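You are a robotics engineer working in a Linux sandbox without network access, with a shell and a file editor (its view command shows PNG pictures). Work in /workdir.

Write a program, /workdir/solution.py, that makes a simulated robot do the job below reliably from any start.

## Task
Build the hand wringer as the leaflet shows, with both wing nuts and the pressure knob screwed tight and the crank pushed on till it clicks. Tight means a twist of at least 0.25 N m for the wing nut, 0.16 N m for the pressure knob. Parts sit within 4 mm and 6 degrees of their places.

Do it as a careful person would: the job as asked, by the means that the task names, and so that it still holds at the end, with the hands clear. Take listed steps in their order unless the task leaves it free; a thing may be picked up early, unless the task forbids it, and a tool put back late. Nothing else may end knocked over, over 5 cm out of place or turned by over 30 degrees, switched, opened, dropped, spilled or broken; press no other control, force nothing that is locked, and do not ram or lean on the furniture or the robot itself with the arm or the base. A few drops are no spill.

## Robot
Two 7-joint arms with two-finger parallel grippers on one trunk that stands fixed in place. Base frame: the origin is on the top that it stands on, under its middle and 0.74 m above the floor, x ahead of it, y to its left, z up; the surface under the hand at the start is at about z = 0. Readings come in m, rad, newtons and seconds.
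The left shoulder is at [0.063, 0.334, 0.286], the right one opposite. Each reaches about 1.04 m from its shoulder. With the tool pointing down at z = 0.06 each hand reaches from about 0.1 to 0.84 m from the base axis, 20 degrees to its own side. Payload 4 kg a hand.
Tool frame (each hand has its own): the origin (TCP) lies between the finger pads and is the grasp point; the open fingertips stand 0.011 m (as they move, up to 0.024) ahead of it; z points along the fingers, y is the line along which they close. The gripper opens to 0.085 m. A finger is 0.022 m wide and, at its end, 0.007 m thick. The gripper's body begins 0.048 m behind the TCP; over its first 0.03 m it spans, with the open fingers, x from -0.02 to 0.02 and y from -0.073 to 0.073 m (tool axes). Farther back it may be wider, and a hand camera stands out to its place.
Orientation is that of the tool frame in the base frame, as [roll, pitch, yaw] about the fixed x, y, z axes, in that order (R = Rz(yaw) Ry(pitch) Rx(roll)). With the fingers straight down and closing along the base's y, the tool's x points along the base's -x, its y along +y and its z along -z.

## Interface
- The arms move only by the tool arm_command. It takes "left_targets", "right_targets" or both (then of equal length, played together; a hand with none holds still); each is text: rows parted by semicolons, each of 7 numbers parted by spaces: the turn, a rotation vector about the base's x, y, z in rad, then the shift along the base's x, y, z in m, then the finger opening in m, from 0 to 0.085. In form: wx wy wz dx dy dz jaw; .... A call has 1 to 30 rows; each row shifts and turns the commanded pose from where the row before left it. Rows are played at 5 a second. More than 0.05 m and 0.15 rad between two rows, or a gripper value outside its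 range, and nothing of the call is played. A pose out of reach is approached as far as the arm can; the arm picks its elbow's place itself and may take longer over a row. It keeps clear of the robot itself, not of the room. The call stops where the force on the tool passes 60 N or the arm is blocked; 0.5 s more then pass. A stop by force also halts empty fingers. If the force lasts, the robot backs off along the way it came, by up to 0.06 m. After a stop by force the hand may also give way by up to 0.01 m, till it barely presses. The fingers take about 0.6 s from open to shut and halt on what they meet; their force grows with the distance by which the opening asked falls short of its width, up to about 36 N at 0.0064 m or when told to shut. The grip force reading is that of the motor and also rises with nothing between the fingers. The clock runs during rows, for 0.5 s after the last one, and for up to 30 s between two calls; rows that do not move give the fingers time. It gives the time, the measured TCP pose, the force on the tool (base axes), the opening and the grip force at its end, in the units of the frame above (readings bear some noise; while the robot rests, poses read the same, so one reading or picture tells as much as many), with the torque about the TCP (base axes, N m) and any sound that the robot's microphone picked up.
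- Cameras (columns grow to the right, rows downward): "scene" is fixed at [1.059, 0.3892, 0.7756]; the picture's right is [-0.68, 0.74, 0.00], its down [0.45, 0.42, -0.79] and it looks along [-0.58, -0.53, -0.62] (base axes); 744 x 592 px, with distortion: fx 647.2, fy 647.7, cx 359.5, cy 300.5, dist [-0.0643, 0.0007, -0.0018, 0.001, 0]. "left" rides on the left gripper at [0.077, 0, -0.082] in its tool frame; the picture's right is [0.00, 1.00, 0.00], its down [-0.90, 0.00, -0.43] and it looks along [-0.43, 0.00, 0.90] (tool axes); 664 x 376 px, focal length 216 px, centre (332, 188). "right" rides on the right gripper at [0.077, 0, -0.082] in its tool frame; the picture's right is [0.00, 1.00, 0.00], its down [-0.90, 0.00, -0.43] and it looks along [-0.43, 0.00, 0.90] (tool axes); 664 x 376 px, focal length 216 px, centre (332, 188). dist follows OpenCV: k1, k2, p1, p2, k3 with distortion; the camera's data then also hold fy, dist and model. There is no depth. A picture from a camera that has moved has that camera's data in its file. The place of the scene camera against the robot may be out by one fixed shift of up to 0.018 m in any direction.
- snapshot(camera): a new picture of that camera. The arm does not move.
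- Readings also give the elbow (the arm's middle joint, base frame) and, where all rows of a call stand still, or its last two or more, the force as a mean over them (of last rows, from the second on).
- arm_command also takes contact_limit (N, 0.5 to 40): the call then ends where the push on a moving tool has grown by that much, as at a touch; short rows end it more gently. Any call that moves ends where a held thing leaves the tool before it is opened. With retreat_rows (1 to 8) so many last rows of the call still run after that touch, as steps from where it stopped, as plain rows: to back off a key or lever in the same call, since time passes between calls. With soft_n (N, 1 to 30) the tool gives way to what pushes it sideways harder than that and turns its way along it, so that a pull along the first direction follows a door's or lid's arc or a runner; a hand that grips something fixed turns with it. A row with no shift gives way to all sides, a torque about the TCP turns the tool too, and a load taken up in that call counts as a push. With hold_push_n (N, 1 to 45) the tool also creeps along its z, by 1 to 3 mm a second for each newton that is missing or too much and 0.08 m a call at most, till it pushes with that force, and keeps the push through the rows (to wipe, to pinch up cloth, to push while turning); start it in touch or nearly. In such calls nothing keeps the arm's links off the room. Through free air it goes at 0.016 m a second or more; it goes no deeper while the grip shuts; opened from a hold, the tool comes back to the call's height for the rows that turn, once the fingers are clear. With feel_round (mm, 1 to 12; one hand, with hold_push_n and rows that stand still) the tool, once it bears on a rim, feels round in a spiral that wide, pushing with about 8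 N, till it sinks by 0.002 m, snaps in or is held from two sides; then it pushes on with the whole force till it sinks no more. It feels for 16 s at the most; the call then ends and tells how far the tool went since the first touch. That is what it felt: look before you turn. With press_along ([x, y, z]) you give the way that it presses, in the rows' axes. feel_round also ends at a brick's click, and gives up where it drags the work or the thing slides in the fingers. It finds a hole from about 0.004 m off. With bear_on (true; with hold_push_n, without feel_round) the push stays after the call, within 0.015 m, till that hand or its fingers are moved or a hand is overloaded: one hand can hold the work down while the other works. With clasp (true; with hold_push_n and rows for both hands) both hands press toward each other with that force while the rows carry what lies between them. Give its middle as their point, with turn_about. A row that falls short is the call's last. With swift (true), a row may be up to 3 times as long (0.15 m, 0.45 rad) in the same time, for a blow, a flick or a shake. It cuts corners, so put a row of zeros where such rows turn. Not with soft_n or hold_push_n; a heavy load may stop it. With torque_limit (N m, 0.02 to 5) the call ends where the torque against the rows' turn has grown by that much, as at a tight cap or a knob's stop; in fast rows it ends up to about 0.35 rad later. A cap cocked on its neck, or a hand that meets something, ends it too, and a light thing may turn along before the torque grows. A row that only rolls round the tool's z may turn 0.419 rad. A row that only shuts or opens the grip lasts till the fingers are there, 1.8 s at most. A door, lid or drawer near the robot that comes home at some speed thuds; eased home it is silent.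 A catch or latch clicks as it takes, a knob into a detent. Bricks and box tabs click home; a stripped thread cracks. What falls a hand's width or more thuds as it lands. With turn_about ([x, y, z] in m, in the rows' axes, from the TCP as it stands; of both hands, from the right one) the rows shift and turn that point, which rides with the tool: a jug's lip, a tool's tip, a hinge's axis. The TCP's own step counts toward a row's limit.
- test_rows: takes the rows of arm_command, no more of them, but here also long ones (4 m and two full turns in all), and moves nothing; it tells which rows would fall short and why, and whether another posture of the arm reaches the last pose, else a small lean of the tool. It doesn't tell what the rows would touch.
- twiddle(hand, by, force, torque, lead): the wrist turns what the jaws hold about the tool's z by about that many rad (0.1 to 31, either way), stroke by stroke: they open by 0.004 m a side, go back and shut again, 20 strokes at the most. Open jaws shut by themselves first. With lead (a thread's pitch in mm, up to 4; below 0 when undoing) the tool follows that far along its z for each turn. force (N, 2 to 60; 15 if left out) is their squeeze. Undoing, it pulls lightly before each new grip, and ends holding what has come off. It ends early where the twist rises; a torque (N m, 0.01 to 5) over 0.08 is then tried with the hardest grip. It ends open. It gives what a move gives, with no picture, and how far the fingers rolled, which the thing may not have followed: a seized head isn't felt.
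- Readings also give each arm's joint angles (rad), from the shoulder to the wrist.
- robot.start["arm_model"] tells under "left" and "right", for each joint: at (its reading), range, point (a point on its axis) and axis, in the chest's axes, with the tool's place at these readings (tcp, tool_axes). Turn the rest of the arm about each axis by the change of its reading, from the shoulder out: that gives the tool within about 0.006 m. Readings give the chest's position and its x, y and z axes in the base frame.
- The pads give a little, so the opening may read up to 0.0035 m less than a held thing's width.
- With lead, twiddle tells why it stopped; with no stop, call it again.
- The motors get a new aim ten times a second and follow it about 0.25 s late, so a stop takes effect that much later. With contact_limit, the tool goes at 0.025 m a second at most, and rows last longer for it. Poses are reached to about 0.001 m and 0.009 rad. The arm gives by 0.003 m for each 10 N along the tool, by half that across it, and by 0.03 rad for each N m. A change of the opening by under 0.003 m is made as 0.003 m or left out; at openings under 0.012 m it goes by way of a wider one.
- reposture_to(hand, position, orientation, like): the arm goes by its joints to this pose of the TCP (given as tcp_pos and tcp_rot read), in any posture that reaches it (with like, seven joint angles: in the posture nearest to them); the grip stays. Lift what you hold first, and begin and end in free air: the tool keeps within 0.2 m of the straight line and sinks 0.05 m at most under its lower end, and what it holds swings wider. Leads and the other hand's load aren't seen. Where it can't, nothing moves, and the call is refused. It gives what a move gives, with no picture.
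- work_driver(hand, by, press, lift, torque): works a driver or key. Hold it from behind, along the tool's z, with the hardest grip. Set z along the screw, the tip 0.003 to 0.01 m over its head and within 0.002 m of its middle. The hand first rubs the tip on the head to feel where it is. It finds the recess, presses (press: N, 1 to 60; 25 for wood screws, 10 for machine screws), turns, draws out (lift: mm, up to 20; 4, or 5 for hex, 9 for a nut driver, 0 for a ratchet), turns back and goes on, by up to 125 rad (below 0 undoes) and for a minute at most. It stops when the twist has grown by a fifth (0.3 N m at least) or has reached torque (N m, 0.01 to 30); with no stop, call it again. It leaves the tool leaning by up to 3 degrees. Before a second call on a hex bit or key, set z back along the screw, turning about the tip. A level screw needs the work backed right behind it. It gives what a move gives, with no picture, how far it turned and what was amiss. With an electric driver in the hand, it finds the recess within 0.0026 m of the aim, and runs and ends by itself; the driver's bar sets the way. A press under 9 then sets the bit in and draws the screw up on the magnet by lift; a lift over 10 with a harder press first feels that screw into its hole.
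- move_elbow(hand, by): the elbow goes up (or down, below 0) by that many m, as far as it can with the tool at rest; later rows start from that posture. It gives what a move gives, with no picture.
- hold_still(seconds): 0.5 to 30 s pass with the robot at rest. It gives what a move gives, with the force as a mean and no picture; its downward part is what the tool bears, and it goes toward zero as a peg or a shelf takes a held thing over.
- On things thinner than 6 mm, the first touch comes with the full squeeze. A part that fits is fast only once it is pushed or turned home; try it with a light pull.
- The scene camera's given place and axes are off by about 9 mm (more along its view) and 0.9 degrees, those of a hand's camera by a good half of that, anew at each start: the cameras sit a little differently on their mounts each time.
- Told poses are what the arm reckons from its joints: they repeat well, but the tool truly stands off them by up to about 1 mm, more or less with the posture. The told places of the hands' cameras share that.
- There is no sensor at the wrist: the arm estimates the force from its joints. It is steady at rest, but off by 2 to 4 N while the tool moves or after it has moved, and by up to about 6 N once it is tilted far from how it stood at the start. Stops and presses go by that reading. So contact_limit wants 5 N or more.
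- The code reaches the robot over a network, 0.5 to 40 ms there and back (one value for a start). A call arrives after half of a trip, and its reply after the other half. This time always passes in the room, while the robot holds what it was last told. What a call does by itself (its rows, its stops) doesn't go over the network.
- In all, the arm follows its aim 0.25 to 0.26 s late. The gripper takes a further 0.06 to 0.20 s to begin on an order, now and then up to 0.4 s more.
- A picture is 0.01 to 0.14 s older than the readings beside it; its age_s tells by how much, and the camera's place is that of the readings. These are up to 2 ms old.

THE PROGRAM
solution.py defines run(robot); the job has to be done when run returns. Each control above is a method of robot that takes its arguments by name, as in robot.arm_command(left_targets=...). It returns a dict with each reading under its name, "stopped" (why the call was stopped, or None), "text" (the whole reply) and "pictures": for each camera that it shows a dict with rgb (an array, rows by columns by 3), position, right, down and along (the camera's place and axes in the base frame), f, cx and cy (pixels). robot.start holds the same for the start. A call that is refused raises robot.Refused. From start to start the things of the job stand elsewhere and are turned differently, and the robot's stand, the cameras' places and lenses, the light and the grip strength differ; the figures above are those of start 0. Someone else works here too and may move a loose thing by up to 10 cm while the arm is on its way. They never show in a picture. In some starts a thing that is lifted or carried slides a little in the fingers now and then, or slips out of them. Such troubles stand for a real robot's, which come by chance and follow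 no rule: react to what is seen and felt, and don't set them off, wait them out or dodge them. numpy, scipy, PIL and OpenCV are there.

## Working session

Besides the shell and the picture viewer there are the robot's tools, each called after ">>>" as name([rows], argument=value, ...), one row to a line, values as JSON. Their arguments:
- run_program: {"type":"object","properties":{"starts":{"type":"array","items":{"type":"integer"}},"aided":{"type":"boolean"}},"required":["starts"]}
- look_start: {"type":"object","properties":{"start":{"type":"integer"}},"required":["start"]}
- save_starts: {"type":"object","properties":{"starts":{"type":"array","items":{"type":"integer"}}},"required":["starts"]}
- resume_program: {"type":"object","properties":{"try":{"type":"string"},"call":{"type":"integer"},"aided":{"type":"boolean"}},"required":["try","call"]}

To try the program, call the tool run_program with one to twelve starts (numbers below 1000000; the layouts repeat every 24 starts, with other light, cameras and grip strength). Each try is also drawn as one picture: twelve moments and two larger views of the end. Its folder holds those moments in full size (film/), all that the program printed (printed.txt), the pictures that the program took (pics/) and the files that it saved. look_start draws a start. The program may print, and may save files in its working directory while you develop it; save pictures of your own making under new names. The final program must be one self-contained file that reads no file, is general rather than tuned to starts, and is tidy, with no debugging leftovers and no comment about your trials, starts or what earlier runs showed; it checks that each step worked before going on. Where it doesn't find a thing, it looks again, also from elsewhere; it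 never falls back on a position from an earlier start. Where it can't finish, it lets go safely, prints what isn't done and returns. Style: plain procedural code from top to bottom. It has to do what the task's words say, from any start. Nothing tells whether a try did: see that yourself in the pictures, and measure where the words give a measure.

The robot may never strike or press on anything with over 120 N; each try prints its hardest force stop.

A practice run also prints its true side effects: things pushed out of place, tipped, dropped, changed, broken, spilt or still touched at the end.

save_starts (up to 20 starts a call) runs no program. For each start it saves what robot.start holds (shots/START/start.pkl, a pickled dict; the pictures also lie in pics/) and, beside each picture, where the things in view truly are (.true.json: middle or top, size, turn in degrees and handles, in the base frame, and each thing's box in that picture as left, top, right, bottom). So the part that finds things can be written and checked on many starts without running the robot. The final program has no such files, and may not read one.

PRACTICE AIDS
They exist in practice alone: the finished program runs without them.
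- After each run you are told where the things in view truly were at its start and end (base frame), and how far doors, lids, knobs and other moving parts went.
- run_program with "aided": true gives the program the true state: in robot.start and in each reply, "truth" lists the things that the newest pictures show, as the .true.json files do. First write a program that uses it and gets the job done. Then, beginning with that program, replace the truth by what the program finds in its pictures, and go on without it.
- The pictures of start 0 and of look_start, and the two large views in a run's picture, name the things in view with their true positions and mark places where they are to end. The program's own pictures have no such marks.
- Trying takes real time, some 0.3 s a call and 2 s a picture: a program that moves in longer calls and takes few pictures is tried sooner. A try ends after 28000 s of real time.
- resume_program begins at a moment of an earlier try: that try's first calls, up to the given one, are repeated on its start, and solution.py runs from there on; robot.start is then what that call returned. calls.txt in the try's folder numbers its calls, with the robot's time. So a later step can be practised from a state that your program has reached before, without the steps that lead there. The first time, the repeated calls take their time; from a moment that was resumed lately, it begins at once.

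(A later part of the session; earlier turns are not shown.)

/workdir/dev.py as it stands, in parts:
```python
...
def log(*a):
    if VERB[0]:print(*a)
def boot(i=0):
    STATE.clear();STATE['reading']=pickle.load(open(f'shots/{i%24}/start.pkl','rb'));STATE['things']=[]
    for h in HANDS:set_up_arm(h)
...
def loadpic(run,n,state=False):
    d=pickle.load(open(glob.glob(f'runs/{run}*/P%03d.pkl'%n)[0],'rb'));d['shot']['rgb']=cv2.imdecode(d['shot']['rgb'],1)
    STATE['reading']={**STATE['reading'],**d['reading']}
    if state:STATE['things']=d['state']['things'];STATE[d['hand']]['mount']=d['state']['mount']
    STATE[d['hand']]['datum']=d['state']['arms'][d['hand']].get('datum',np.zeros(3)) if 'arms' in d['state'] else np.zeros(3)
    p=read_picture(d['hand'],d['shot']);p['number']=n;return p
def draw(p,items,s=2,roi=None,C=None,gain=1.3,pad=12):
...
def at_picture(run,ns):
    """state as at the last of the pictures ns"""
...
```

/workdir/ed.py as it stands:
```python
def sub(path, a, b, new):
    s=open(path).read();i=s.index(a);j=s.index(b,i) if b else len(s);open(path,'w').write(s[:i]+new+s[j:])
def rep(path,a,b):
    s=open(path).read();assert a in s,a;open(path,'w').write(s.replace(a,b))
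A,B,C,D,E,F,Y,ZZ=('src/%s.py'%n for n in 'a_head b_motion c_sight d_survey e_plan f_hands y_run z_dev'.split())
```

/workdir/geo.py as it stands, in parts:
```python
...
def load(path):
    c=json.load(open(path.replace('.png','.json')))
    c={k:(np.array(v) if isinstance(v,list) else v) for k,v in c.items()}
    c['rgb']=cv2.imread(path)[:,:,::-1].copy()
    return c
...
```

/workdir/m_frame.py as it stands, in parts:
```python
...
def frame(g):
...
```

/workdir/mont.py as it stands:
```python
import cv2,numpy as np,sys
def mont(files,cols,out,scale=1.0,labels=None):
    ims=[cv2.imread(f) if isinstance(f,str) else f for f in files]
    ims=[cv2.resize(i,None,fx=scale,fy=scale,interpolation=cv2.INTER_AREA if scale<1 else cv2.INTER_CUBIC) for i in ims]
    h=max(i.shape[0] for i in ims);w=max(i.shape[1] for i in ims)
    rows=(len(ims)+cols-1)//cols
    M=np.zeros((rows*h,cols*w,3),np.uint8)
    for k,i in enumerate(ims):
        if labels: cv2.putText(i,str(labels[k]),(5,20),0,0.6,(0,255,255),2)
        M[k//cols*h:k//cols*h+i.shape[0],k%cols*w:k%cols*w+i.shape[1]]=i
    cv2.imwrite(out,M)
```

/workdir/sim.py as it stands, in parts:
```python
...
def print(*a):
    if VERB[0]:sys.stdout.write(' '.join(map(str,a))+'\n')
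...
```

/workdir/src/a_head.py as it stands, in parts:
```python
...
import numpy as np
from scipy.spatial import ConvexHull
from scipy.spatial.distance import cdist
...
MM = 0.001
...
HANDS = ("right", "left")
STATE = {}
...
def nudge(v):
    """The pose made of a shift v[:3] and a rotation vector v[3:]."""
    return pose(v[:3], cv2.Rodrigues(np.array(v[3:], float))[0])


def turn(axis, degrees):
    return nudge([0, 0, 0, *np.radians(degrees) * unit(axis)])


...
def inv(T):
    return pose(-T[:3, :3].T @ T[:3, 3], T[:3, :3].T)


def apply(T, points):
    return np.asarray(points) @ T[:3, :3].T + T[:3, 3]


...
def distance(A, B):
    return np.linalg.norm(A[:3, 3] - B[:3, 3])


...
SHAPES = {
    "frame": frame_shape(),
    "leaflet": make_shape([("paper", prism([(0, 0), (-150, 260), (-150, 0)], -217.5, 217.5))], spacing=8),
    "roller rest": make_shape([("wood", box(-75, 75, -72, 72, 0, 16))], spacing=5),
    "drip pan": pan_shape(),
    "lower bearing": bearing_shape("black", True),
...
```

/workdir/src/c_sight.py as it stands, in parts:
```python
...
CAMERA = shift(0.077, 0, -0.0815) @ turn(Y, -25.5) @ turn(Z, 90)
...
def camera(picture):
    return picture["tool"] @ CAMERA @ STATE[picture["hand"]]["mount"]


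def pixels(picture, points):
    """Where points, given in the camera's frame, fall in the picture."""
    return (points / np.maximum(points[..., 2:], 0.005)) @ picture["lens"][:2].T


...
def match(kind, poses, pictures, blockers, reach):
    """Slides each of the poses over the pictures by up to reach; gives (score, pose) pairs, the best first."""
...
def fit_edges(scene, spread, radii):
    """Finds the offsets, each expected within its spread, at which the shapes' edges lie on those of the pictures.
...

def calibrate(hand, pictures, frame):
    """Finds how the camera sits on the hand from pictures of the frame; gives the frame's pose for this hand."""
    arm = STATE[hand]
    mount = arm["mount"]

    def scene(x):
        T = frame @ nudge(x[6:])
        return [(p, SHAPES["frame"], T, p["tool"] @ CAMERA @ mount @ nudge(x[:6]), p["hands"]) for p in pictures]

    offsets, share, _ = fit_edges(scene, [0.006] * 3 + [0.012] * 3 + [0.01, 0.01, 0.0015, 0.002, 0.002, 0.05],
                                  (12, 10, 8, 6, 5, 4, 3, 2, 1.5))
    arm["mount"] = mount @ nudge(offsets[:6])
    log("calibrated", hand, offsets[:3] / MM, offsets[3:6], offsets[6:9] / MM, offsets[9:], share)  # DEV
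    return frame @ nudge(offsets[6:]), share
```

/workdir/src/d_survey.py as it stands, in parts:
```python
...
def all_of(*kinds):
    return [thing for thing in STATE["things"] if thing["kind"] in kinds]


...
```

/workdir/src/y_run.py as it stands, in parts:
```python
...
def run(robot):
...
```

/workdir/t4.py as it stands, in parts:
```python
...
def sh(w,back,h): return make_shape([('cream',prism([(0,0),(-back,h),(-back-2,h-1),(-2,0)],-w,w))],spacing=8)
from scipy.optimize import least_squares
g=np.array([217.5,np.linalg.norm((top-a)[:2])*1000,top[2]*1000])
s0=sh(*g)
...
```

View /workdir/start0/pics/000_scene.png

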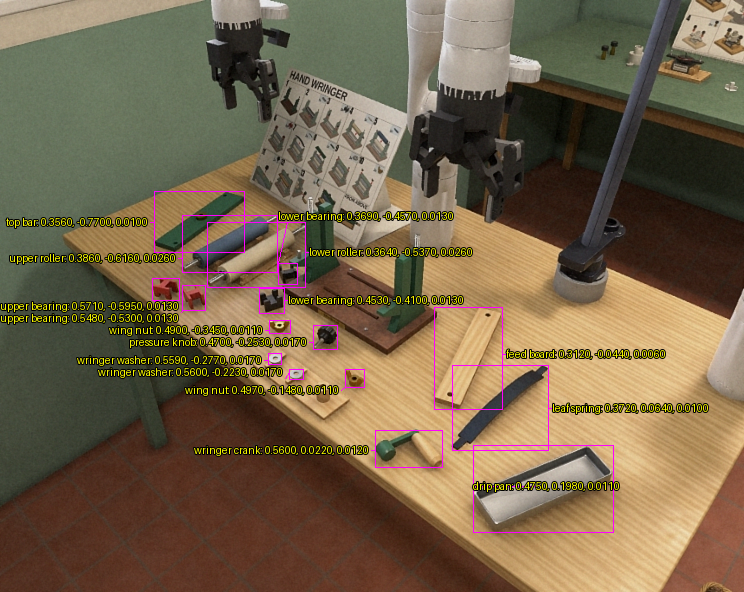

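```bash
cd /workdir; sed -n 342,402p runs/020_start60/log.txt | cut -c1-230 | grep -v -E "judge|sweep"; sed -n 876,970p runs/020_start60/log.txt | cut -c1-230 | grep -v -E "route|off \[|reposture"
```

```text
CHECKPOINT 0 calls 45 clock 98.4 cpu 67
plan drip pan 424 48
PLAN drip pan [('right', 0.0, 0.0), ('right', 0.5, 0.0)]  [ 0.  0. -1.] [ 0.    14.    28.568] 
route right [array([ 0.283, -0.535,  0.36 ]), array([0.345, 0.243, 0.156])] [0.345 0.243 0.156]
46 reposture_to {'hand': 'right'} 131.4 
    right off [-0.565 -0.457  0.198] 0.2 q [-0.159  0.304 -0.016  1.395 -0.003  1.445 -1.326] F [ 0.7 -0.4 -0.6] T [-0.01 -0.01 -0.2 ] w 85.3
47 reposture_to {'hand': 'right'} 133.7 
    right off [-0.343 -0.047  0.293] 0.3 q [ 0.483  0.614  0.007  1.127 -0.005  1.401 -1.857] F [ 0.6 -0.3 -0.5] T [ 0.08 -0.03 -0.18] w 85.3
48 reposture_to {'hand': 'right'} 136.2 
    right off [-0.949 -0.242 -0.063] 0.3 q [ 1.114  0.92   0.014  0.88  -0.007  1.344 -2.391] F [1.  0.9 0.2] T [-0.01  0.29 -0.16] w 85.3
49 snapshot {'camera': 'right'} None 
picture 18 right cam-aim [-0.997 -0.167 -0.139] cam-tcp [-0.048  0.075 -0.076]
50 arm_command {} 137.2 
    right off [-0.849 -0.442 -0.263] 0.3 q [ 1.114  0.92   0.012  0.88  -0.009  1.344 -2.391] F [0.9 1.  0. ] T [-0.02  0.28 -0.15] w 72.1
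route right [array([0.345, 0.243, 0.156]), array([0.365, 0.226, 0.089])] [0.365 0.226 0.089]
51 reposture_to {'hand': 'right'} 142.5 
    right off [-0.084 -0.605 -0.322] 0.2 q [ 1.084  0.929 -0.016  0.929  0.019  1.288 -0.815] F [-0.1 -0.2 -0.4] T [ 0.02 -0.12 -0.03] w 72.1
52 reposture_to {'hand': 'right'} 147.9 
    right off [-0.387 -0.512 -0.108] 0.2 q [ 1.065  0.946 -0.035  0.972  0.035  1.225  0.757] F [ 0.1 -0.4  0. ] T [ 0.23  0.03 -0.04] w 72.1
53 reposture_to {'hand': 'right'} 153.9 
    right off [0.023 0.475 0.712] 0.2 q [ 1.056  0.963 -0.028  1.009  0.028  1.168  2.347] F [ 1.  -0.9 -0.4] T [0.21 0.26 0.  ] w 72.1
54 snapshot {'camera': 'right'} None 
picture 19 right cam-aim [0.512 0.607 0.689] cam-tcp [ 0.489  0.132 -0.023]
route right [array([0.365, 0.226, 0.089]), array([ 0.283, -0.535,  0.36 ])] [ 0.283 -0.535  0.36 ]
55 reposture_to {'hand': 'right'} 159.9 
    right off [-0.285  0.174  0.256] 0.3 q [ 0.141  0.471 -0.019  1.34   0.014  1.335  0.766] F [ 1.3  1.  -0.4] T [-0.06  0.32 -0.19] w 72.4
56 reposture_to {'hand': 'right'} 165.2 
    right off [-0.285 -0.272  0.594] 0.4 q [-0.545 -0.026  0.197  1.7    0.005  1.47  -0.826] F [ 2.3  0.  -0.8] T [0.11 0.45 0.05] w 72.4
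57 arm_command {} 165.9 
    left off [ 0.11   0.279 -0.528] 0.3 q [-0.709 -0.033  0.023  1.721 -0.002  1.45  -0.838] F [ 0.5 -0.6  1.4] T [0.17 0.16 0.13] w 85.3
route left [array([0.283, 0.534, 0.36 ]), array([0.436, 0.222, 0.181])] [0.436 0.222 0.181]
58 reposture_to {'hand': 'left'} 171.7 
    left off [-0.367 -0.13  -0.205] 0.2 q [-0.382  0.182 -0.223  1.787  0.101  1.194  0.894] F [-0.6  0.4  0.8] T [-0.01  0.   -0.07] w 85.3
59 reposture_to {'hand': 'left'} 177.4 
    left off [ 0.195 -0.005  0.433] 0.3 q [-0.056  0.389 -0.464  1.862  0.213  0.937  2.634] F [ 0.   1.  -0.1] T [-0.03  0.14  0.09] w 85.3
60 snapshot {'camera': 'left'} None 
picture 20 left cam-aim [ 0.333 -0.096  0.421] cam-tcp [ 0.138 -0.091 -0.011]
route left [array([0.436, 0.222, 0.181]), array([0.268, 0.222, 0.181])] [0.268 0.222 0.181]
61 reposture_to {'hand': 'left'} 182.7 
    left off [-0.226 -0.058  0.049] 0.2 q [ 0.232  0.213 -0.222  2.07   0.112  0.88   1.063] F [ 1.1  1.5 -0.3] T [-0.14  0.09 -0.03] w 85.3
62 reposture_to {'hand': 'left'} 187.9 
    left off [-0.065 -0.033  0.259] 0.2 q [ 0.386  0.021 -0.108  2.302  0.002  0.817 -0.494] F [1.5 1.3 0.7] T [-0.25  0.32 -0.01] w 85.3
63 snapshot {'camera': 'left'} None 
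picture 21 left cam-aim [-0.295 -0.056  0.265] cam-tcp [-0.23  -0.022  0.006]
refound drip pan 1.82 moved [ 0.683 -1.496 -1.003] 0.1 low -1.0
plan drip pan 424 48
PLAN drip pan [('right', 0.0, 0.0), ('right', 0.5, 0.0)]  [ 0.  0. -1.] [ 0.    14.    28.568] 
214 arm_command {'contact_limit': 10} 655.4 stopped in row 6 (left hand): the force on the tool changed by as much as was asked; the commanded pose now lies on the row's line, as far along as the tool got
215 arm_command {} 656.5 
216 arm_command {} 657.9 
plan lower bearing 288 64
PLAN lower bearing [('right', 1.3, 0.0), ('right', 1.3, 0.0)]  [-0.707  0.    -0.707] [22.082  0.    29.082] 
222 arm_command {} 679.6 
223 snapshot {'camera': 'right'} None 
picture 52 right cam-aim [0.312 0.197 0.27 ] cam-tcp [-0.172  0.07   0.065]
224 arm_command {} 680.8 
227 arm_command {} 687.9 
228 snapshot {'camera': 'right'} None 
picture 53 right cam-aim [ 0.033 -0.119 -0.592] cam-tcp [-0.248 -0.259  0.149]
  sweep lower bearing 0.84 [0.23  0.014 0.013]
  sweep lower bearing 0.35 [ 0.244 -0.008  0.019]
    judge lower bearing [0.229 0.014 0.014] [-0.001  0.036  0.999] 89 score 1.08 share 0.48
    judge lower bearing [0.229 0.014 0.014] [-0.021 -0.027 -0.999] 89 score 0.90 share 0.40
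    judge lower bearing [0.219 0.019 0.018] [-0.998  0.04  -0.041] 45 score 0.87 share 0.41
    judge lower bearing [0.229 0.014 0.015] [ 0.001 -0.999 -0.036] -92 score 0.81 share 0.31
    judge lower bearing [0.229 0.014 0.012] [-0.002  0.033  0.999] 89 score 1.07 share 0.49
    judge lower bearing [0.229 0.014 0.014] [-0.021 -0.027 -0.999] 89 score 0.90 share 0.40
    judge lower bearing [0.228 0.014 0.016] [ 0.002 -0.998 -0.064] -94 score 0.80 share 0.33
    judge lower bearing [0.223 0.015 0.013] [-0.012  0.017  1.   ] 165 score 0.69 share 0.29
    judge lower bearing [0.232 0.005 0.013] [-0.013 -0.016  1.   ] 122 score 0.40 share 0.24
    judge lower bearing [0.231 0.005 0.014] [-0.023  0.016  1.   ] 47 score 0.40 share 0.26
    judge lower bearing [0.233 0.002 0.013] [-0.012 -0.013  1.   ] 90 score 0.42 share 0.25
    judge lower bearing [ 0.233 -0.005  0.015] [-0.005 -0.999  0.052] 175 score 0.45 share 0.28
refound lower bearing 1.08 moved [ 8.56  -6.268  0.944] 179.1 low 0.5
  TRUTH 53 est-true [ 8.763 -0.962  1.021] yaw 89.0 180.0 tilt 0 true in frame [-111.014  296.983   13.612]
plan lower bearing 288 64
PLAN lower bearing [('right', 1.3, 0.0), ('right', 1.3, 0.0)]  [-0.707  0.    -0.707] [22.082  0.    29.082] 
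229 arm_command {} 694.8 
232 snapshot {'camera': 'right'} None 
picture 54 right cam-aim [-0.267  0.042  0.199] cam-tcp [0.202 0.268 0.134]
233 arm_command {} 702.4 
236 arm_command {} 710.2 
237 snapshot {'camera': 'right'} None 
picture 55 right cam-aim [-0.031 -0.5    0.008] cam-tcp [-0.022 -0.523 -0.078]
  sweep lower bearing 1.00 [0.231 0.014 0.013]
  sweep lower bearing 0.38 [0.227 0.038 0.015]
    judge lower bearing [0.23  0.014 0.013] [0.016 0.026 1.   ] 89 score 1.07 share 0.46
    judge lower bearing [0.23  0.014 0.013] [ 0.018 -0.026 -0.999] 89 score 0.94 share 0.41
    judge lower bearing [0.228 0.015 0.014] [-0.039 -0.999 -0.005] -90 score 0.80 share 0.37
    judge lower bearing [0.222 0.016 0.014] [-0.013 -0.011  1.   ] 162 score 0.69 share 0.29
    judge lower bearing [0.224 0.027 0.018] [-1.    -0.011 -0.003] -54 score 0.67 share 0.24
    judge lower bearing [0.22  0.031 0.019] [-1.     0.008 -0.012] -119 score 0.71 share 0.30
    judge lower bearing [0.224 0.026 0.018] [-1.     0.024  0.013] 124 score 0.64 share 0.25
    judge lower bearing [0.218 0.027 0.013] [ 0.032 -0.009 -0.999] 88 score 0.75 share 0.34
refound lower bearing 1.07 moved [ 0.991  0.312 -1.249] 1.7 low -0.9
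  TRUTH 55 est-true [ 9.754 -0.649 -0.229] yaw 89.1 180.0 tilt 0 true in frame [-111.014  296.983   13.612]
238 arm_command {} 712.7 
239 arm_command {'contact_limit': 14} 714.6 
240 arm_command {} 715.8 
  gripped lower bearing 11.2 of 29.6 0.0
241 arm_command {} 716.9 
242 arm_command {} 717.8 
```

```bash
cd /workdir; cat runs/020_start60/printed.txt | head; cat > t16.py <<'E'
exec(open('dev.py').read())
P=at_picture('020_start60',[18,19])
t=all_of('drip pan')[0]
ims=[draw(p,[(t['kind'],t['at'])],1) for p in P]
P=at_picture('020_start60',[54,55])
ts=all_of('lower bearing')
ims2=[draw(p,[(t['kind'],t['at']) for t in ts],1) for p in P]
cv2.imwrite('v/a.png',np.vstack([np.hstack(ims),np.hstack(ims2)]))
E
python3 t16.py
```

```text
Trying again: the right hand found no way to its goal.
Stopped: the lower bearing couldn't be brought to its place. Not done: lower bearing, lower bearing, lower roller, upper roller, upper bearing, upper bearing, leaf spring, top bar, washer, washer, wing nut, wing nut, pressure knob, feed board, crank.
```

View /workdir/v/a.png

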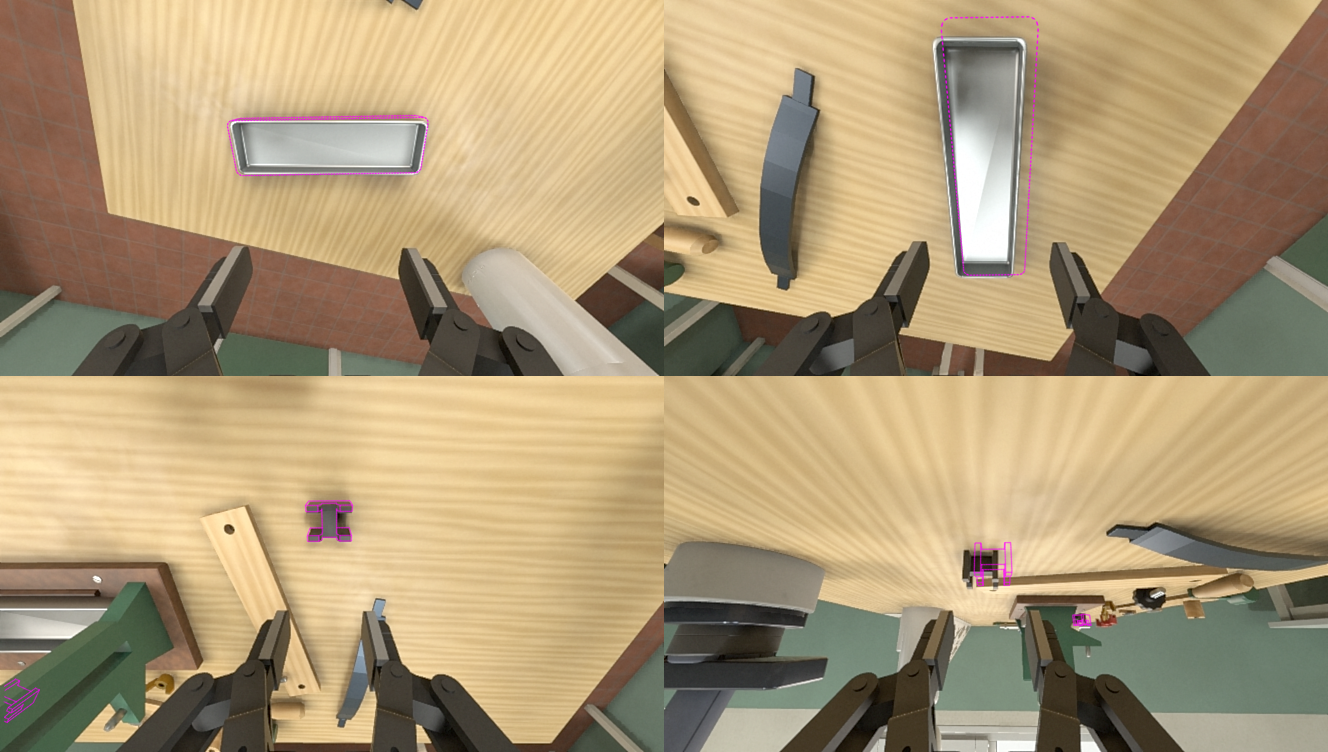

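```bash
cd /workdir; grep -H -E "^calibrated|^frame" runs/020_*/log.txt runs/019_*/log.txt | sed 's/runs.//;s/.log.txt//' | cut -c1-190
```

```text
020_start56:frame 1.2062407732009888 [ 0.328 -0.292  0.   ] 0.0
020_start56:calibrated right [ 0.78   1.533 -1.587] [-0.003  0.004 -0.011] [-2.262  3.227 -0.922] [ 0.001 -0.001  0.006] 0.7136995025107816
020_start56:calibrated left [ 1.326  1.437 -8.168] [-0.008  0.006  0.003] [-1.056 -0.549  1.316] [-0.     0.001 -0.006] 0.7834262079657813
020_start57:frame 1.1337478160858154 [ 0.328 -0.292  0.   ] 0.0
020_start57:calibrated right [ 1.536  1.353 -5.82 ] [-0.003  0.004 -0.01 ] [-1.856  0.872  0.234] [ 0.    -0.002 -0.002] 0.8090184336268107
020_start57:calibrated left [0.644 3.84  2.757] [-0.002 -0.004 -0.   ] [0.082 0.096 1.425] [0.001 0.001 0.005] 0.7112777210250105
020_start58:frame 1.1208100318908691 [ 0.328 -0.289  0.   ] 0.0
020_start58:calibrated right [ -0.49   -3.356 -12.349] [-0.008  0.012 -0.014] [-3.648 -1.595 -0.182] [-0.001  0.001  0.009] 0.74133575437953
020_start58:calibrated left [ 2.983 -1.096 -8.301] [ 0.002  0.007 -0.007] [ 0.313 -0.597  0.569] [ 0.    -0.001 -0.006] 0.727218909811726
020_start59:frame 1.2119104862213135 [ 0.379 -0.237  0.   ] 0.0
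020_start59:calibrated right [1.734 0.44  0.834] [ 0.003  0.004 -0.001] [-3.523 -2.52  -0.286] [-0.001 -0.     0.   ] 0.7141242918228573
020_start59:calibrated left [-1.281 -1.75   3.536] [0.007 0.002 0.006] [-0.025  0.559  0.69 ] [ 0.001 -0.001  0.005] 0.6931669346338861
020_start60:frame 1.2163275480270386 [ 0.328 -0.277  0.   ] 0.0
020_start60:calibrated right [ 2.252  5.973 -4.37 ] [ 0.034 -0.     0.015] [-3.088 -7.395  3.439] [-0.002  0.001 -0.022] 0.5182982468009012
020_start60:calibrated left [ 1.628 -0.642  4.424] [0.005 0.001 0.013] [-0.598 -6.072  0.534] [ 0.002 -0.001  0.025] 0.7877440871484636
020_start61:frame 1.174709439277649 [ 0.328 -0.293  0.   ] 0.0
020_start61:calibrated right [ 3.319  2.815 -7.691] [-0.001 -0.005 -0.001] [-2.828  3.421  1.088] [ 0.    -0.001  0.   ] 0.8006860908652887
020_start61:calibrated left [-1.826 -0.684  1.766] [-0.002 -0.    -0.008] [-0.005 -0.004  1.346] [ 0.    -0.     0.006] 0.7544113210339044
020_start62:frame 1.1710898876190186 [ 0.274 -0.244  0.   ] 0.0
020_start62:calibrated right [ 1.637  1.466 -2.303] [-0.002 -0.01  -0.002] [ 2.411  3.351 -0.122] [-0.001 -0.002 -0.001] 0.7899413281430212
020_start62:calibrated left [ 0.865 -4.642 -2.748] [ 0.008  0.005 -0.008] [1.32  0.033 0.294] [ 0.001 -0.001  0.01 ] 0.7902152211208487
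020_start64:frame 1.2231107950210571 [ 0.277 -0.292  0.   ] 0.0
020_start64:calibrated right [ 2.491 -0.237 -0.429] [-0.003 -0.006 -0.007] [-0.884  2.005 -0.32 ] [ 0.002 -0.002  0.   ] 0.8067439624448138
020_start64:calibrated left [ 5.903 -2.239 -2.553] [-0.015  0.004  0.008] [-1.558 -0.743  0.802] [0.    0.002 0.001] 0.7342618919119436
020_start66:frame 1.2154642343521118 [ 0.325 -0.292  0.   ] 0.0
020_start66:calibrated right [-0.661  0.887  3.676] [-0.001 -0.003  0.003] [0.961 1.583 0.46 ] [-0.  0.  0.] 0.8164939774337401
020_start66:calibrated left [-4.05   0.402 13.325] [ 0.007 -0.018 -0.003] [ 1.767  0.353 -1.   ] [ 0.001 -0.001  0.002] 0.7421740573817807
020_start67:frame 0.9013845324516296 [ 0.397 -0.155  0.   ] 45.0
020_start67:calibrated right [-6.063 -4.25  -9.898] [-0.007  0.008  0.007] [ 3.725 -0.166 -0.79 ] [ 0.001 -0.001 -0.003] 0.8127248516864237
020_start67:calibrated left [-2.018  5.54  -4.63 ] [-0.006  0.005 -0.004] [ 0.193 -0.669  0.307] [-0.001 -0.     0.008] 0.7957989980595915
020_start70:frame 1.0324572324752808 [ 0.176 -0.238  0.   ] 0.0
020_start70:calibrated right [ 2.052  2.289 -9.6  ] [ 0.007 -0.004  0.006] [-1.162 -2.139  0.103] [ 0.    -0.    -0.004] 0.7816965324757786
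020_start70:calibrated left [ 0.796 -1.949 -0.434] [-0.002 -0.001 -0.012] [ 0.482 -0.595  1.417] [-0.     0.     0.008] 0.8038192711682185
020_start71:frame 1.0356082916259766 [ 0.223 -0.295  0.   ] 0.0
020_start71:calibrated right [-1.185  3.386 -5.506] [-0.007 -0.009  0.006] [2.632 5.018 0.435] [0.001 0.001 0.001] 0.7690171148334651
020_start71:calibrated left [-1.045 -1.914 -1.905] [ 0.    -0.004 -0.001] [-0.086  0.149 -0.109] [-0.001  0.001 -0.002] 0.7830296498134385
019_start48:frame 1.2320623397827148 [ 0.322 -0.292  0.   ] 0.0
019_start48:calibrated right [-1.342 -0.994  3.761] [-0.002 -0.005  0.003] [3.486 1.832 0.241] [-0.002 -0.001  0.003] 0.8326547669840284
019_start48:calibrated left [-1.863 -2.519  1.218] [-0.013  0.006 -0.013] [-0.646 -0.096  0.549] [-0.001  0.002  0.   ] 0.8211292984695864
019_start49:frame 1.2029865980148315 [ 0.273 -0.241  0.   ] 0.0
019_start49:calibrated right [ 1.7   -3.474  1.712] [-0.002 -0.002  0.008] [ 1.658 -0.524  0.023] [-0.001  0.002 -0.004] 0.8046177150404947
019_start49:calibrated left [-2.896  0.539 -6.856] [ 0.004 -0.003 -0.011] [ 0.409  0.317 -0.104] [ 0.001 -0.001  0.003] 0.7243875680927688
019_start50:frame 1.1827160120010376 [ 0.325 -0.295  0.   ] 0.0
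019_start50:calibrated right [ 0.045  3.658 -3.532] [-0.005 -0.007  0.008] [1.636 5.759 0.103] [ 0.001 -0.001 -0.004] 0.8031417302810764
019_start50:calibrated left [ 2.171  0.979 -1.306] [-0.     0.003 -0.023] [0.981 0.064 0.087] [ 0.001 -0.001  0.012] 0.6182532167485432
019_start51:frame 1.1934765577316284 [ 0.325 -0.296  0.   ] 0.0
019_start51:calibrated right [-2.221  2.385 -0.721] [0.    0.004 0.   ] [-0.249  4.887  0.348] [-0.001  0.001 -0.001] 0.8109823224739611
019_start51:calibrated left [ 0.029  1.853 -8.246] [ 0.007  0.007 -0.004] [ 1.144  0.223 -0.243] [ 0.001 -0.001  0.002] 0.8170751405019328
019_start52:frame 1.1811802387237549 [ 0.322 -0.191  0.   ] 0.0
019_start52:calibrated right [-2.109  2.373 -0.892] [ 0.009 -0.003 -0.006] [3.399 1.3   0.014] [-0.001  0.     0.011] 0.7714723160427769
019_start52:calibrated left [-3.137  2.348 -2.976] [ 0.004 -0.003  0.004] [-0.213  0.457 -0.95 ] [ 0.     0.001 -0.015] 0.8066311549736923
019_start53:frame 1.146782636642456 [ 0.323 -0.295  0.   ] 0.0
019_start53:calibrated right [-1.368 -0.344  8.247] [-0.008 -0.009 -0.015] [ 2.532  5.426 -0.213] [-0.     0.001  0.003] 0.8355466048671377
019_start53:calibrated left [ 2.958  9.814 -0.66 ] [-0.012  0.006  0.   ] [0.587 0.379 0.402] [ 0.001 -0.002 -0.003] 0.7995240116325429
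019_start54:frame 1.1738710403442383 [ 0.319 -0.293  0.   ] 0.0
019_start54:calibrated right [-5.57  -0.707 -5.459] [-0.008 -0.004 -0.001] [ 5.811  4.821 -0.802] [ 0.002  0.    -0.   ] 0.818737820874356
019_start54:calibrated left [-0.127  3.982  1.492] [-0.007  0.008 -0.002] [0.89  0.103 1.266] [ 0.    -0.     0.004] 0.7622637487436342
019_start55:frame 1.1840415000915527 [ 0.274 -0.247  0.   ] 0.0
019_start55:calibrated right [-1.174  2.937  1.954] [-0.003 -0.006  0.014] [ 1.653  7.865 -1.61 ] [ 0.002  0.002 -0.009] 0.6810070750385098
019_start55:calibrated left [-5.538 -0.725  2.232] [0.005 0.001 0.006] [-0.65   0.453  2.187] [-0.    -0.     0.012] 0.8029247405412807
```

```bash
cd /workdir; cat > t17.py <<'E'
exec(open('dev.py').read())
import time,re
def cal_data(run):
    L=open(f'runs/{run}/log.txt').read().splitlines();out={};pics=[]
    for l in L:
        if l.startswith('picture'):pics.append((int(l.split()[1]),l.split()[2]))
        if l.startswith('calibrated'):
            h=l.split()[1];out[h]=[n for n,hh in pics if hh==h][-4:]
        if l.startswith('CHECK'):break
    return out
def trial(run):
    boot(int(run.split('start')[1]));cd=cal_data(run)
    for hand in HANDS:
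        P=[loadpic(run,n) for n in cd[hand]]
        d=pickle.load(open(f'runs/{run}/P%03d.pkl'%cd[hand][-1],'rb'));frame=d['state']['things'][0]['at']
        rng=np.random.default_rng(0);res=[];t0=time.process_time()
        spread=np.array([0.006]*3+[0.012]*3+[0.01,0.01,0.0015,0.002,0.002,0.05])
        for k in range(8):
            x0=rng.normal(0,[0.004]*3+[0.008]*3+[0.003,0.003,0,0,0,0.01])*(k>0)
            def scene(x):
                x=x+x0;T=frame@nudge(x[6:])
                return [(p,SHAPES['frame'],T,p['tool']@CAMERA@nudge(x[:6]),p['hands']) for p in P]
            x,share,sg=fit_edges(scene,spread,(12,10,8,6,5,4,3,2,1.5) if k==0 else (8,6,5,4,3,3,2,2,1.5))
            res.append((share,x+x0))
        b=max(res,key=lambda r:r[0])
        print(run,hand[0],' '.join('%.2f'%r[0] for r in res),'d',((b[1]-res[0][1])*1000).round(0)[:6],'%.0fs'%(time.process_time()-t0),flush=True)
for r in sys.argv[1:]:trial(r)
E
export OMP_NUM_THREADS=1; (python3 t17.py 020_start60 019_start50 019_start55 019_start52 020_start56 > v/o1.txt &  python3 t17.py 020_start57 020_start58 020_start59 020_start64 020_start66 > v/o2.txt; wait); cat v/o1.txt v/o2.txt
```

```text
020_start60 r 0.52 0.30 0.44 0.32 0.33 0.33 0.31 0.32 d [0. 0. 0. 0. 0. 0.] 3s
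020_start60 l 0.79 0.52 0.79 0.78 0.48 0.63 0.55 0.53 d [ 0. -0. -0. -0. -0.  0.] 4s
019_start50 r 0.80 0.77 0.80 0.80 0.64 0.80 0.80 0.80 d [ 0. -0.  0. -0. -0.  1.] 4s
019_start50 l 0.62 0.28 0.62 0.31 0.62 0.62 0.62 0.42 d [-0. -0.  0. -0.  0. -0.] 4s
019_start55 r 0.68 0.68 0.68 0.68 0.39 0.68 0.68 0.68 d [-0. -0.  0. -0.  0. -1.] 4s
019_start55 l 0.80 0.80 0.80 0.80 0.40 0.80 0.50 0.80 d [ 0. -0. -0. -0. -0.  0.] 4s
019_start52 r 0.77 0.77 0.77 0.77 0.32 0.77 0.77 0.77 d [-0. -0.  0. -0.  0. -0.] 4s
019_start52 l 0.81 0.81 0.81 0.81 0.46 0.81 0.80 0.81 d [ 0.  0.  0.  0. -1.  1.] 4s
020_start56 r 0.71 0.43 0.71 0.71 0.71 0.71 0.71 0.71 d [-0. -0.  0. -0.  0. -0.] 4s
020_start56 l 0.78 0.33 0.78 0.33 0.78 0.78 0.78 0.58 d [ 0. -0.  0. -0. -0.  0.] 4s
020_start57 r 0.81 0.38 0.81 0.63 0.81 0.81 0.81 0.66 d [0. 0. 0. 0. 0. 0.] 3s
020_start57 l 0.71 0.71 0.71 0.71 0.71 0.71 0.71 0.71 d [ 0. -0. -0. -0. -0.  0.] 4s
020_start58 r 0.74 0.35 0.74 0.52 0.48 0.37 0.48 0.45 d [ 0. -0. -0. -0. -0.  0.] 4s
020_start58 l 0.73 0.33 0.73 0.29 0.42 0.73 0.73 0.30 d [ 0.  0. -0. -0. -0.  0.] 4s
020_start59 r 0.71 0.35 0.71 0.40 0.71 0.71 0.70 0.50 d [ 0.  0. -0. -0. -0.  1.] 4s
020_start59 l 0.69 0.69 0.69 0.69 0.38 0.69 0.69 0.69 d [ 0. -0.  0.  0. -0.  0.] 4s
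020_start64 r 0.81 0.49 0.81 0.81 0.81 0.81 0.81 0.81 d [-0. -0.  0. -0.  0. -0.] 4s
020_start64 l 0.73 0.22 0.73 0.31 0.73 0.42 0.74 0.40 d [ 0. -0.  0. -0. -0.  0.] 4s
020_start66 r 0.82 0.82 0.82 0.82 0.61 0.82 0.82 0.82 d [ 0. -0. -0. -0. -0.  0.] 4s
020_start66 l 0.74 0.74 0.35 0.74 0.28 0.74 0.40 0.74 d [0. 0. 0. 0. 0. 0.] 4s
```

```bash
cd /workdir; cat > t18.py <<'E'
import sys;a=sys.argv[1:];sys.argv=sys.argv[:1]
exec(open('t17.py').read())
rows=[]
for run,hand in zip(a[::2],a[1::2]):
    boot(int(run.split('start')[1]));cd=cal_data(run)
    P=[loadpic(run,n) for n in cd[hand]]
    d=pickle.load(open(f'runs/{run}/P%03d.pkl'%cd[hand][-1],'rb'));frame=d['state']['things'][0]['at']
    ims=[]
    r0=[cv2.resize(draw(p,[('frame',frame)],2,'auto'),(440,330)) for p in P]
    T,sh=calibrate(hand,P,frame)
    r1=[cv2.resize(draw(p,[('frame',T)],2,'auto'),(440,330)) for p in P]
    rows+=[np.hstack(r0),np.hstack(r1)]
cv2.imwrite('v/a.png',np.vstack(rows))
E
python3 t18.py 020_start60 right 019_start50 left
```

```text
(no output)
```

View /workdir/v/a.png

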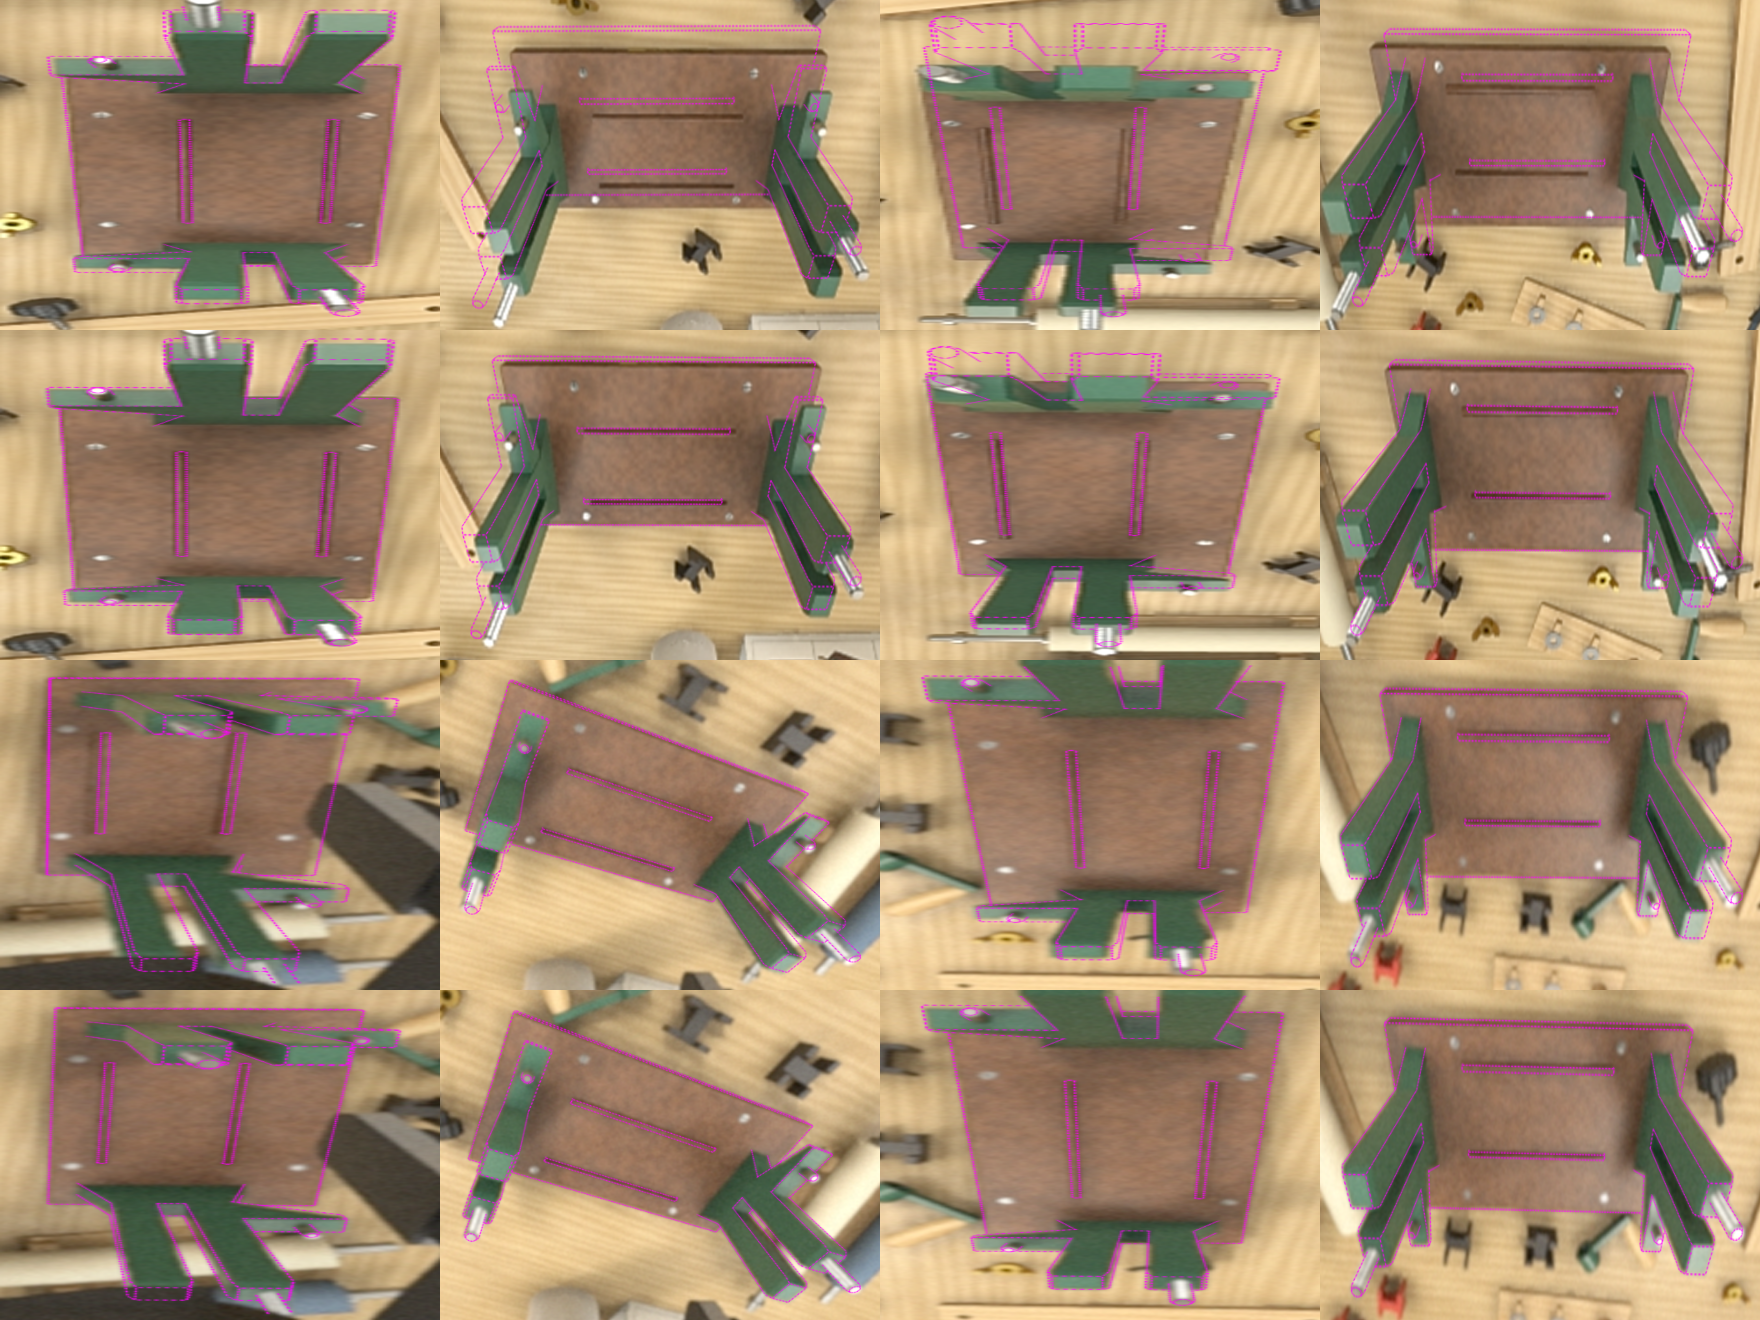

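```bash
cd /workdir; cat > e.py <<'E'
from ed import *
sub(C,'def calibrate(',None,'''def calibrate(hand, pictures, rough):
    """Finds how the camera sits on the hand from pictures of the frame; gives the frame's pose for this hand and the
    share of its edges that were found."""
    shape = SHAPES["frame"]
    spread = np.array([0.006] * 3 + [0.012] * 3 + [0.01, 0.01, 0.0015, 0.002, 0.002, 0.05])
    STATE[hand]["mount"] = np.eye(4)

    def scene(x):
        return [(p, shape, rough @ nudge(x[6:]), camera(p) @ nudge(x[:6]), p["hands"]) for p in pictures]

    def outline(picture, T, C):
        return pixels(picture, apply(inv(C) @ T, shape["corners"][0])).ravel()

    turned = [rough @ turn(Z, yaw) for yaw in range(-4, 5)]
    seen = [outline(p, match("frame", turned, [p], [], 0.05)[0][1], camera(p)) for p in pictures]
    start = spread * least_squares(lambda x: np.r_[x, *((outline(p, T, C) - there) / 3 for (p, _, T, C, _), there
                                                        in zip(scene(x * spread), seen))], 0 * spread, loss="soft_l1").x
    found = [fit_edges(lambda x: scene(first + x), spread, radii) + (first,) for first in (start, 0 * start)
             for radii in ((12, 10, 8, 6, 5, 4, 3, 2, 1.5), (5, 5, 4, 4, 3, 3, 2, 2, 1.5))]
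    offsets, share, _, first = max(found, key=lambda one: one[1])
    STATE[hand]["mount"] = nudge((first + offsets)[:6])
    log("calibrated", hand, (first + offsets)[:3] / MM, (first + offsets)[3:6], (first + offsets)[6:9] / MM, (first + offsets)[9:], np.array([one[1] for one in found]))  # DEV
    return rough @ nudge((first + offsets)[6:]), share
''')
rep(A,'from scipy.spatial import ConvexHull','from scipy.optimize import least_squares\nfrom scipy.spatial import ConvexHull')
E
python3 e.py; cat > t19.py <<'E'
import sys;a=sys.argv[1:];sys.argv=sys.argv[:1]
exec(open('t17.py').read())
last=[None]
def log(*a):
    if a[0]=='calibrated':last[0]=a
for run in a:
  boot(int(run.split('start')[1]));cd=cal_data(run)
  for hand in HANDS:
    P=[loadpic(run,n) for n in cd[hand]]
    d=pickle.load(open(f'runs/{run}/P%03d.pkl'%cd[hand][-1],'rb'));frame=d['state']['things'][0]['at']
    T,sh=calibrate(hand,P,frame);M=STATE[hand]['mount'];s='%s %s %s %s %s |'%(run,hand[0],last[0][2].round(1),last[0][3],last[0][6].round(2))
    rng=np.random.default_rng(1)
    for k in range(3):
        E_=nudge(rng.normal(0,[.007]*3+[.02]*3))
        Q=[{**p,'tool':p['tool']@CAMERA@M@inv(E_)@inv(CAMERA)} for p in P]
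        T2,sh2=calibrate(hand,Q,T@nudge(rng.normal(0,[.005,.005,0,0,0,.015])))
        s+=' %.2f/%.1f'%(sh2,distance(E_,STATE[hand]['mount'])*1000)
    print(s,flush=True)
E
export OMP_NUM_THREADS=1; (python3 t19.py 020_start60 019_start50 019_start55 019_start52 020_start56 020_start70 > v/o1.txt &  python3 t19.py 020_start57 020_start58 020_start59 020_start64 020_start66 020_start67 > v/o2.txt; wait); cat v/o1.txt v/o2.txt
```

```text
020_start60 r [  3.  -10.8  -7.8] [-0.001  0.002 -0.007] [0.79 0.79 0.52 0.37] | 0.79/0.0 0.79/0.0 0.79/0.0
020_start60 l [ 1.6 -0.6  4.4] [0.005 0.001 0.013] [0.79 0.79 0.79 0.79] | 0.79/0.1 0.79/0.1 0.79/0.1
019_start50 r [ 0.   3.7 -3.5] [-0.005 -0.007  0.008] [0.8 0.8 0.8 0.8] | 0.80/0.1 0.80/0.1 0.80/0.1
019_start50 l [ 2.2  1.  -1.3] [-0.     0.003 -0.023] [0.62 0.62 0.62 0.62] | 0.62/0.2 0.62/0.1 0.62/0.2
019_start55 r [-1.2  2.9  2.1] [-0.002 -0.006  0.014] [0.68 0.68 0.68 0.68] | 0.68/0.2 0.68/0.2 0.68/0.2
019_start55 l [-5.6 -0.7  2.1] [0.005 0.001 0.006] [0.8 0.8 0.8 0.8] | 0.80/0.1 0.80/0.1 0.80/0.2
019_start52 r [-2.1  2.4 -0.9] [ 0.009 -0.003 -0.006] [0.77 0.77 0.77 0.77] | 0.77/0.1 0.77/0.0 0.77/0.1
019_start52 l [-3.1  2.3 -2.9] [ 0.004 -0.003  0.004] [0.81 0.81 0.81 0.81] | 0.81/0.1 0.81/0.1 0.81/0.1
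020_start56 r [ 0.8  1.5 -1.6] [-0.003  0.004 -0.011] [0.71 0.71 0.71 0.71] | 0.71/0.1 0.71/0.0 0.71/0.1
020_start56 l [ 1.3  1.5 -8.2] [-0.008  0.006  0.003] [0.78 0.78 0.78 0.78] | 0.78/0.2 0.78/0.2 0.78/0.2
020_start70 r [ 2.1  2.3 -9.6] [ 0.007 -0.004  0.006] [0.78 0.78 0.78 0.78] | 0.78/0.1 0.78/0.1 0.78/0.2
020_start70 l [ 0.8 -2.  -0.4] [-0.002 -0.001 -0.012] [0.8 0.8 0.8 0.8] | 0.81/0.3 0.80/0.2 0.81/0.3
020_start57 r [ 1.5  1.4 -5.8] [-0.003  0.004 -0.01 ] [0.81 0.81 0.81 0.81] | 0.81/0.0 0.81/0.0 0.81/0.1
020_start57 l [0.7 3.8 2.8] [-0.002 -0.004  0.   ] [0.71 0.71 0.71 0.71] | 0.71/0.2 0.71/0.2 0.71/0.3
020_start58 r [ -0.5  -3.4 -12.4] [-0.008  0.012 -0.014] [0.74 0.74 0.74 0.74] | 0.74/0.2 0.74/0.1 0.74/0.2
020_start58 l [ 3.  -1.1 -8.3] [ 0.002  0.007 -0.007] [0.73 0.73 0.73 0.73] | 0.73/0.2 0.73/0.1 0.73/0.1
020_start59 r [1.7 0.5 0.8] [ 0.003  0.004 -0.001] [0.71 0.71 0.71 0.71] | 0.72/0.1 0.72/0.1 0.72/0.1
020_start59 l [-1.3 -1.7  3.5] [0.007 0.002 0.006] [0.69 0.69 0.69 0.69] | 0.69/0.0 0.69/0.1 0.69/0.1
020_start64 r [ 2.5 -0.2 -0.4] [-0.003 -0.006 -0.007] [0.81 0.81 0.81 0.81] | 0.81/0.0 0.81/0.1 0.81/0.1
020_start64 l [ 5.9 -2.2 -2.5] [-0.015  0.004  0.008] [0.74 0.73 0.73 0.73] | 0.74/0.1 0.74/0.1 0.73/0.1
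020_start66 r [-0.7  0.9  3.7] [-0.001 -0.003  0.003] [0.82 0.82 0.82 0.82] | 0.82/0.0 0.82/0.1 0.82/0.1
020_start66 l [-4.1  0.4 13.3] [ 0.007 -0.018 -0.003] [0.74 0.74 0.74 0.43] | 0.74/0.1 0.74/0.1 0.74/0.1
020_start67 r [-6.1 -4.2 -9.9] [-0.007  0.008  0.007] [0.81 0.81 0.81 0.81] | 0.81/0.0 0.81/0.1 0.81/0.0
020_start67 l [-2.   5.5 -4.6] [-0.006  0.005 -0.004] [0.8 0.8 0.8 0.8] | 0.80/0.0 0.80/0.0 0.80/0.1
```

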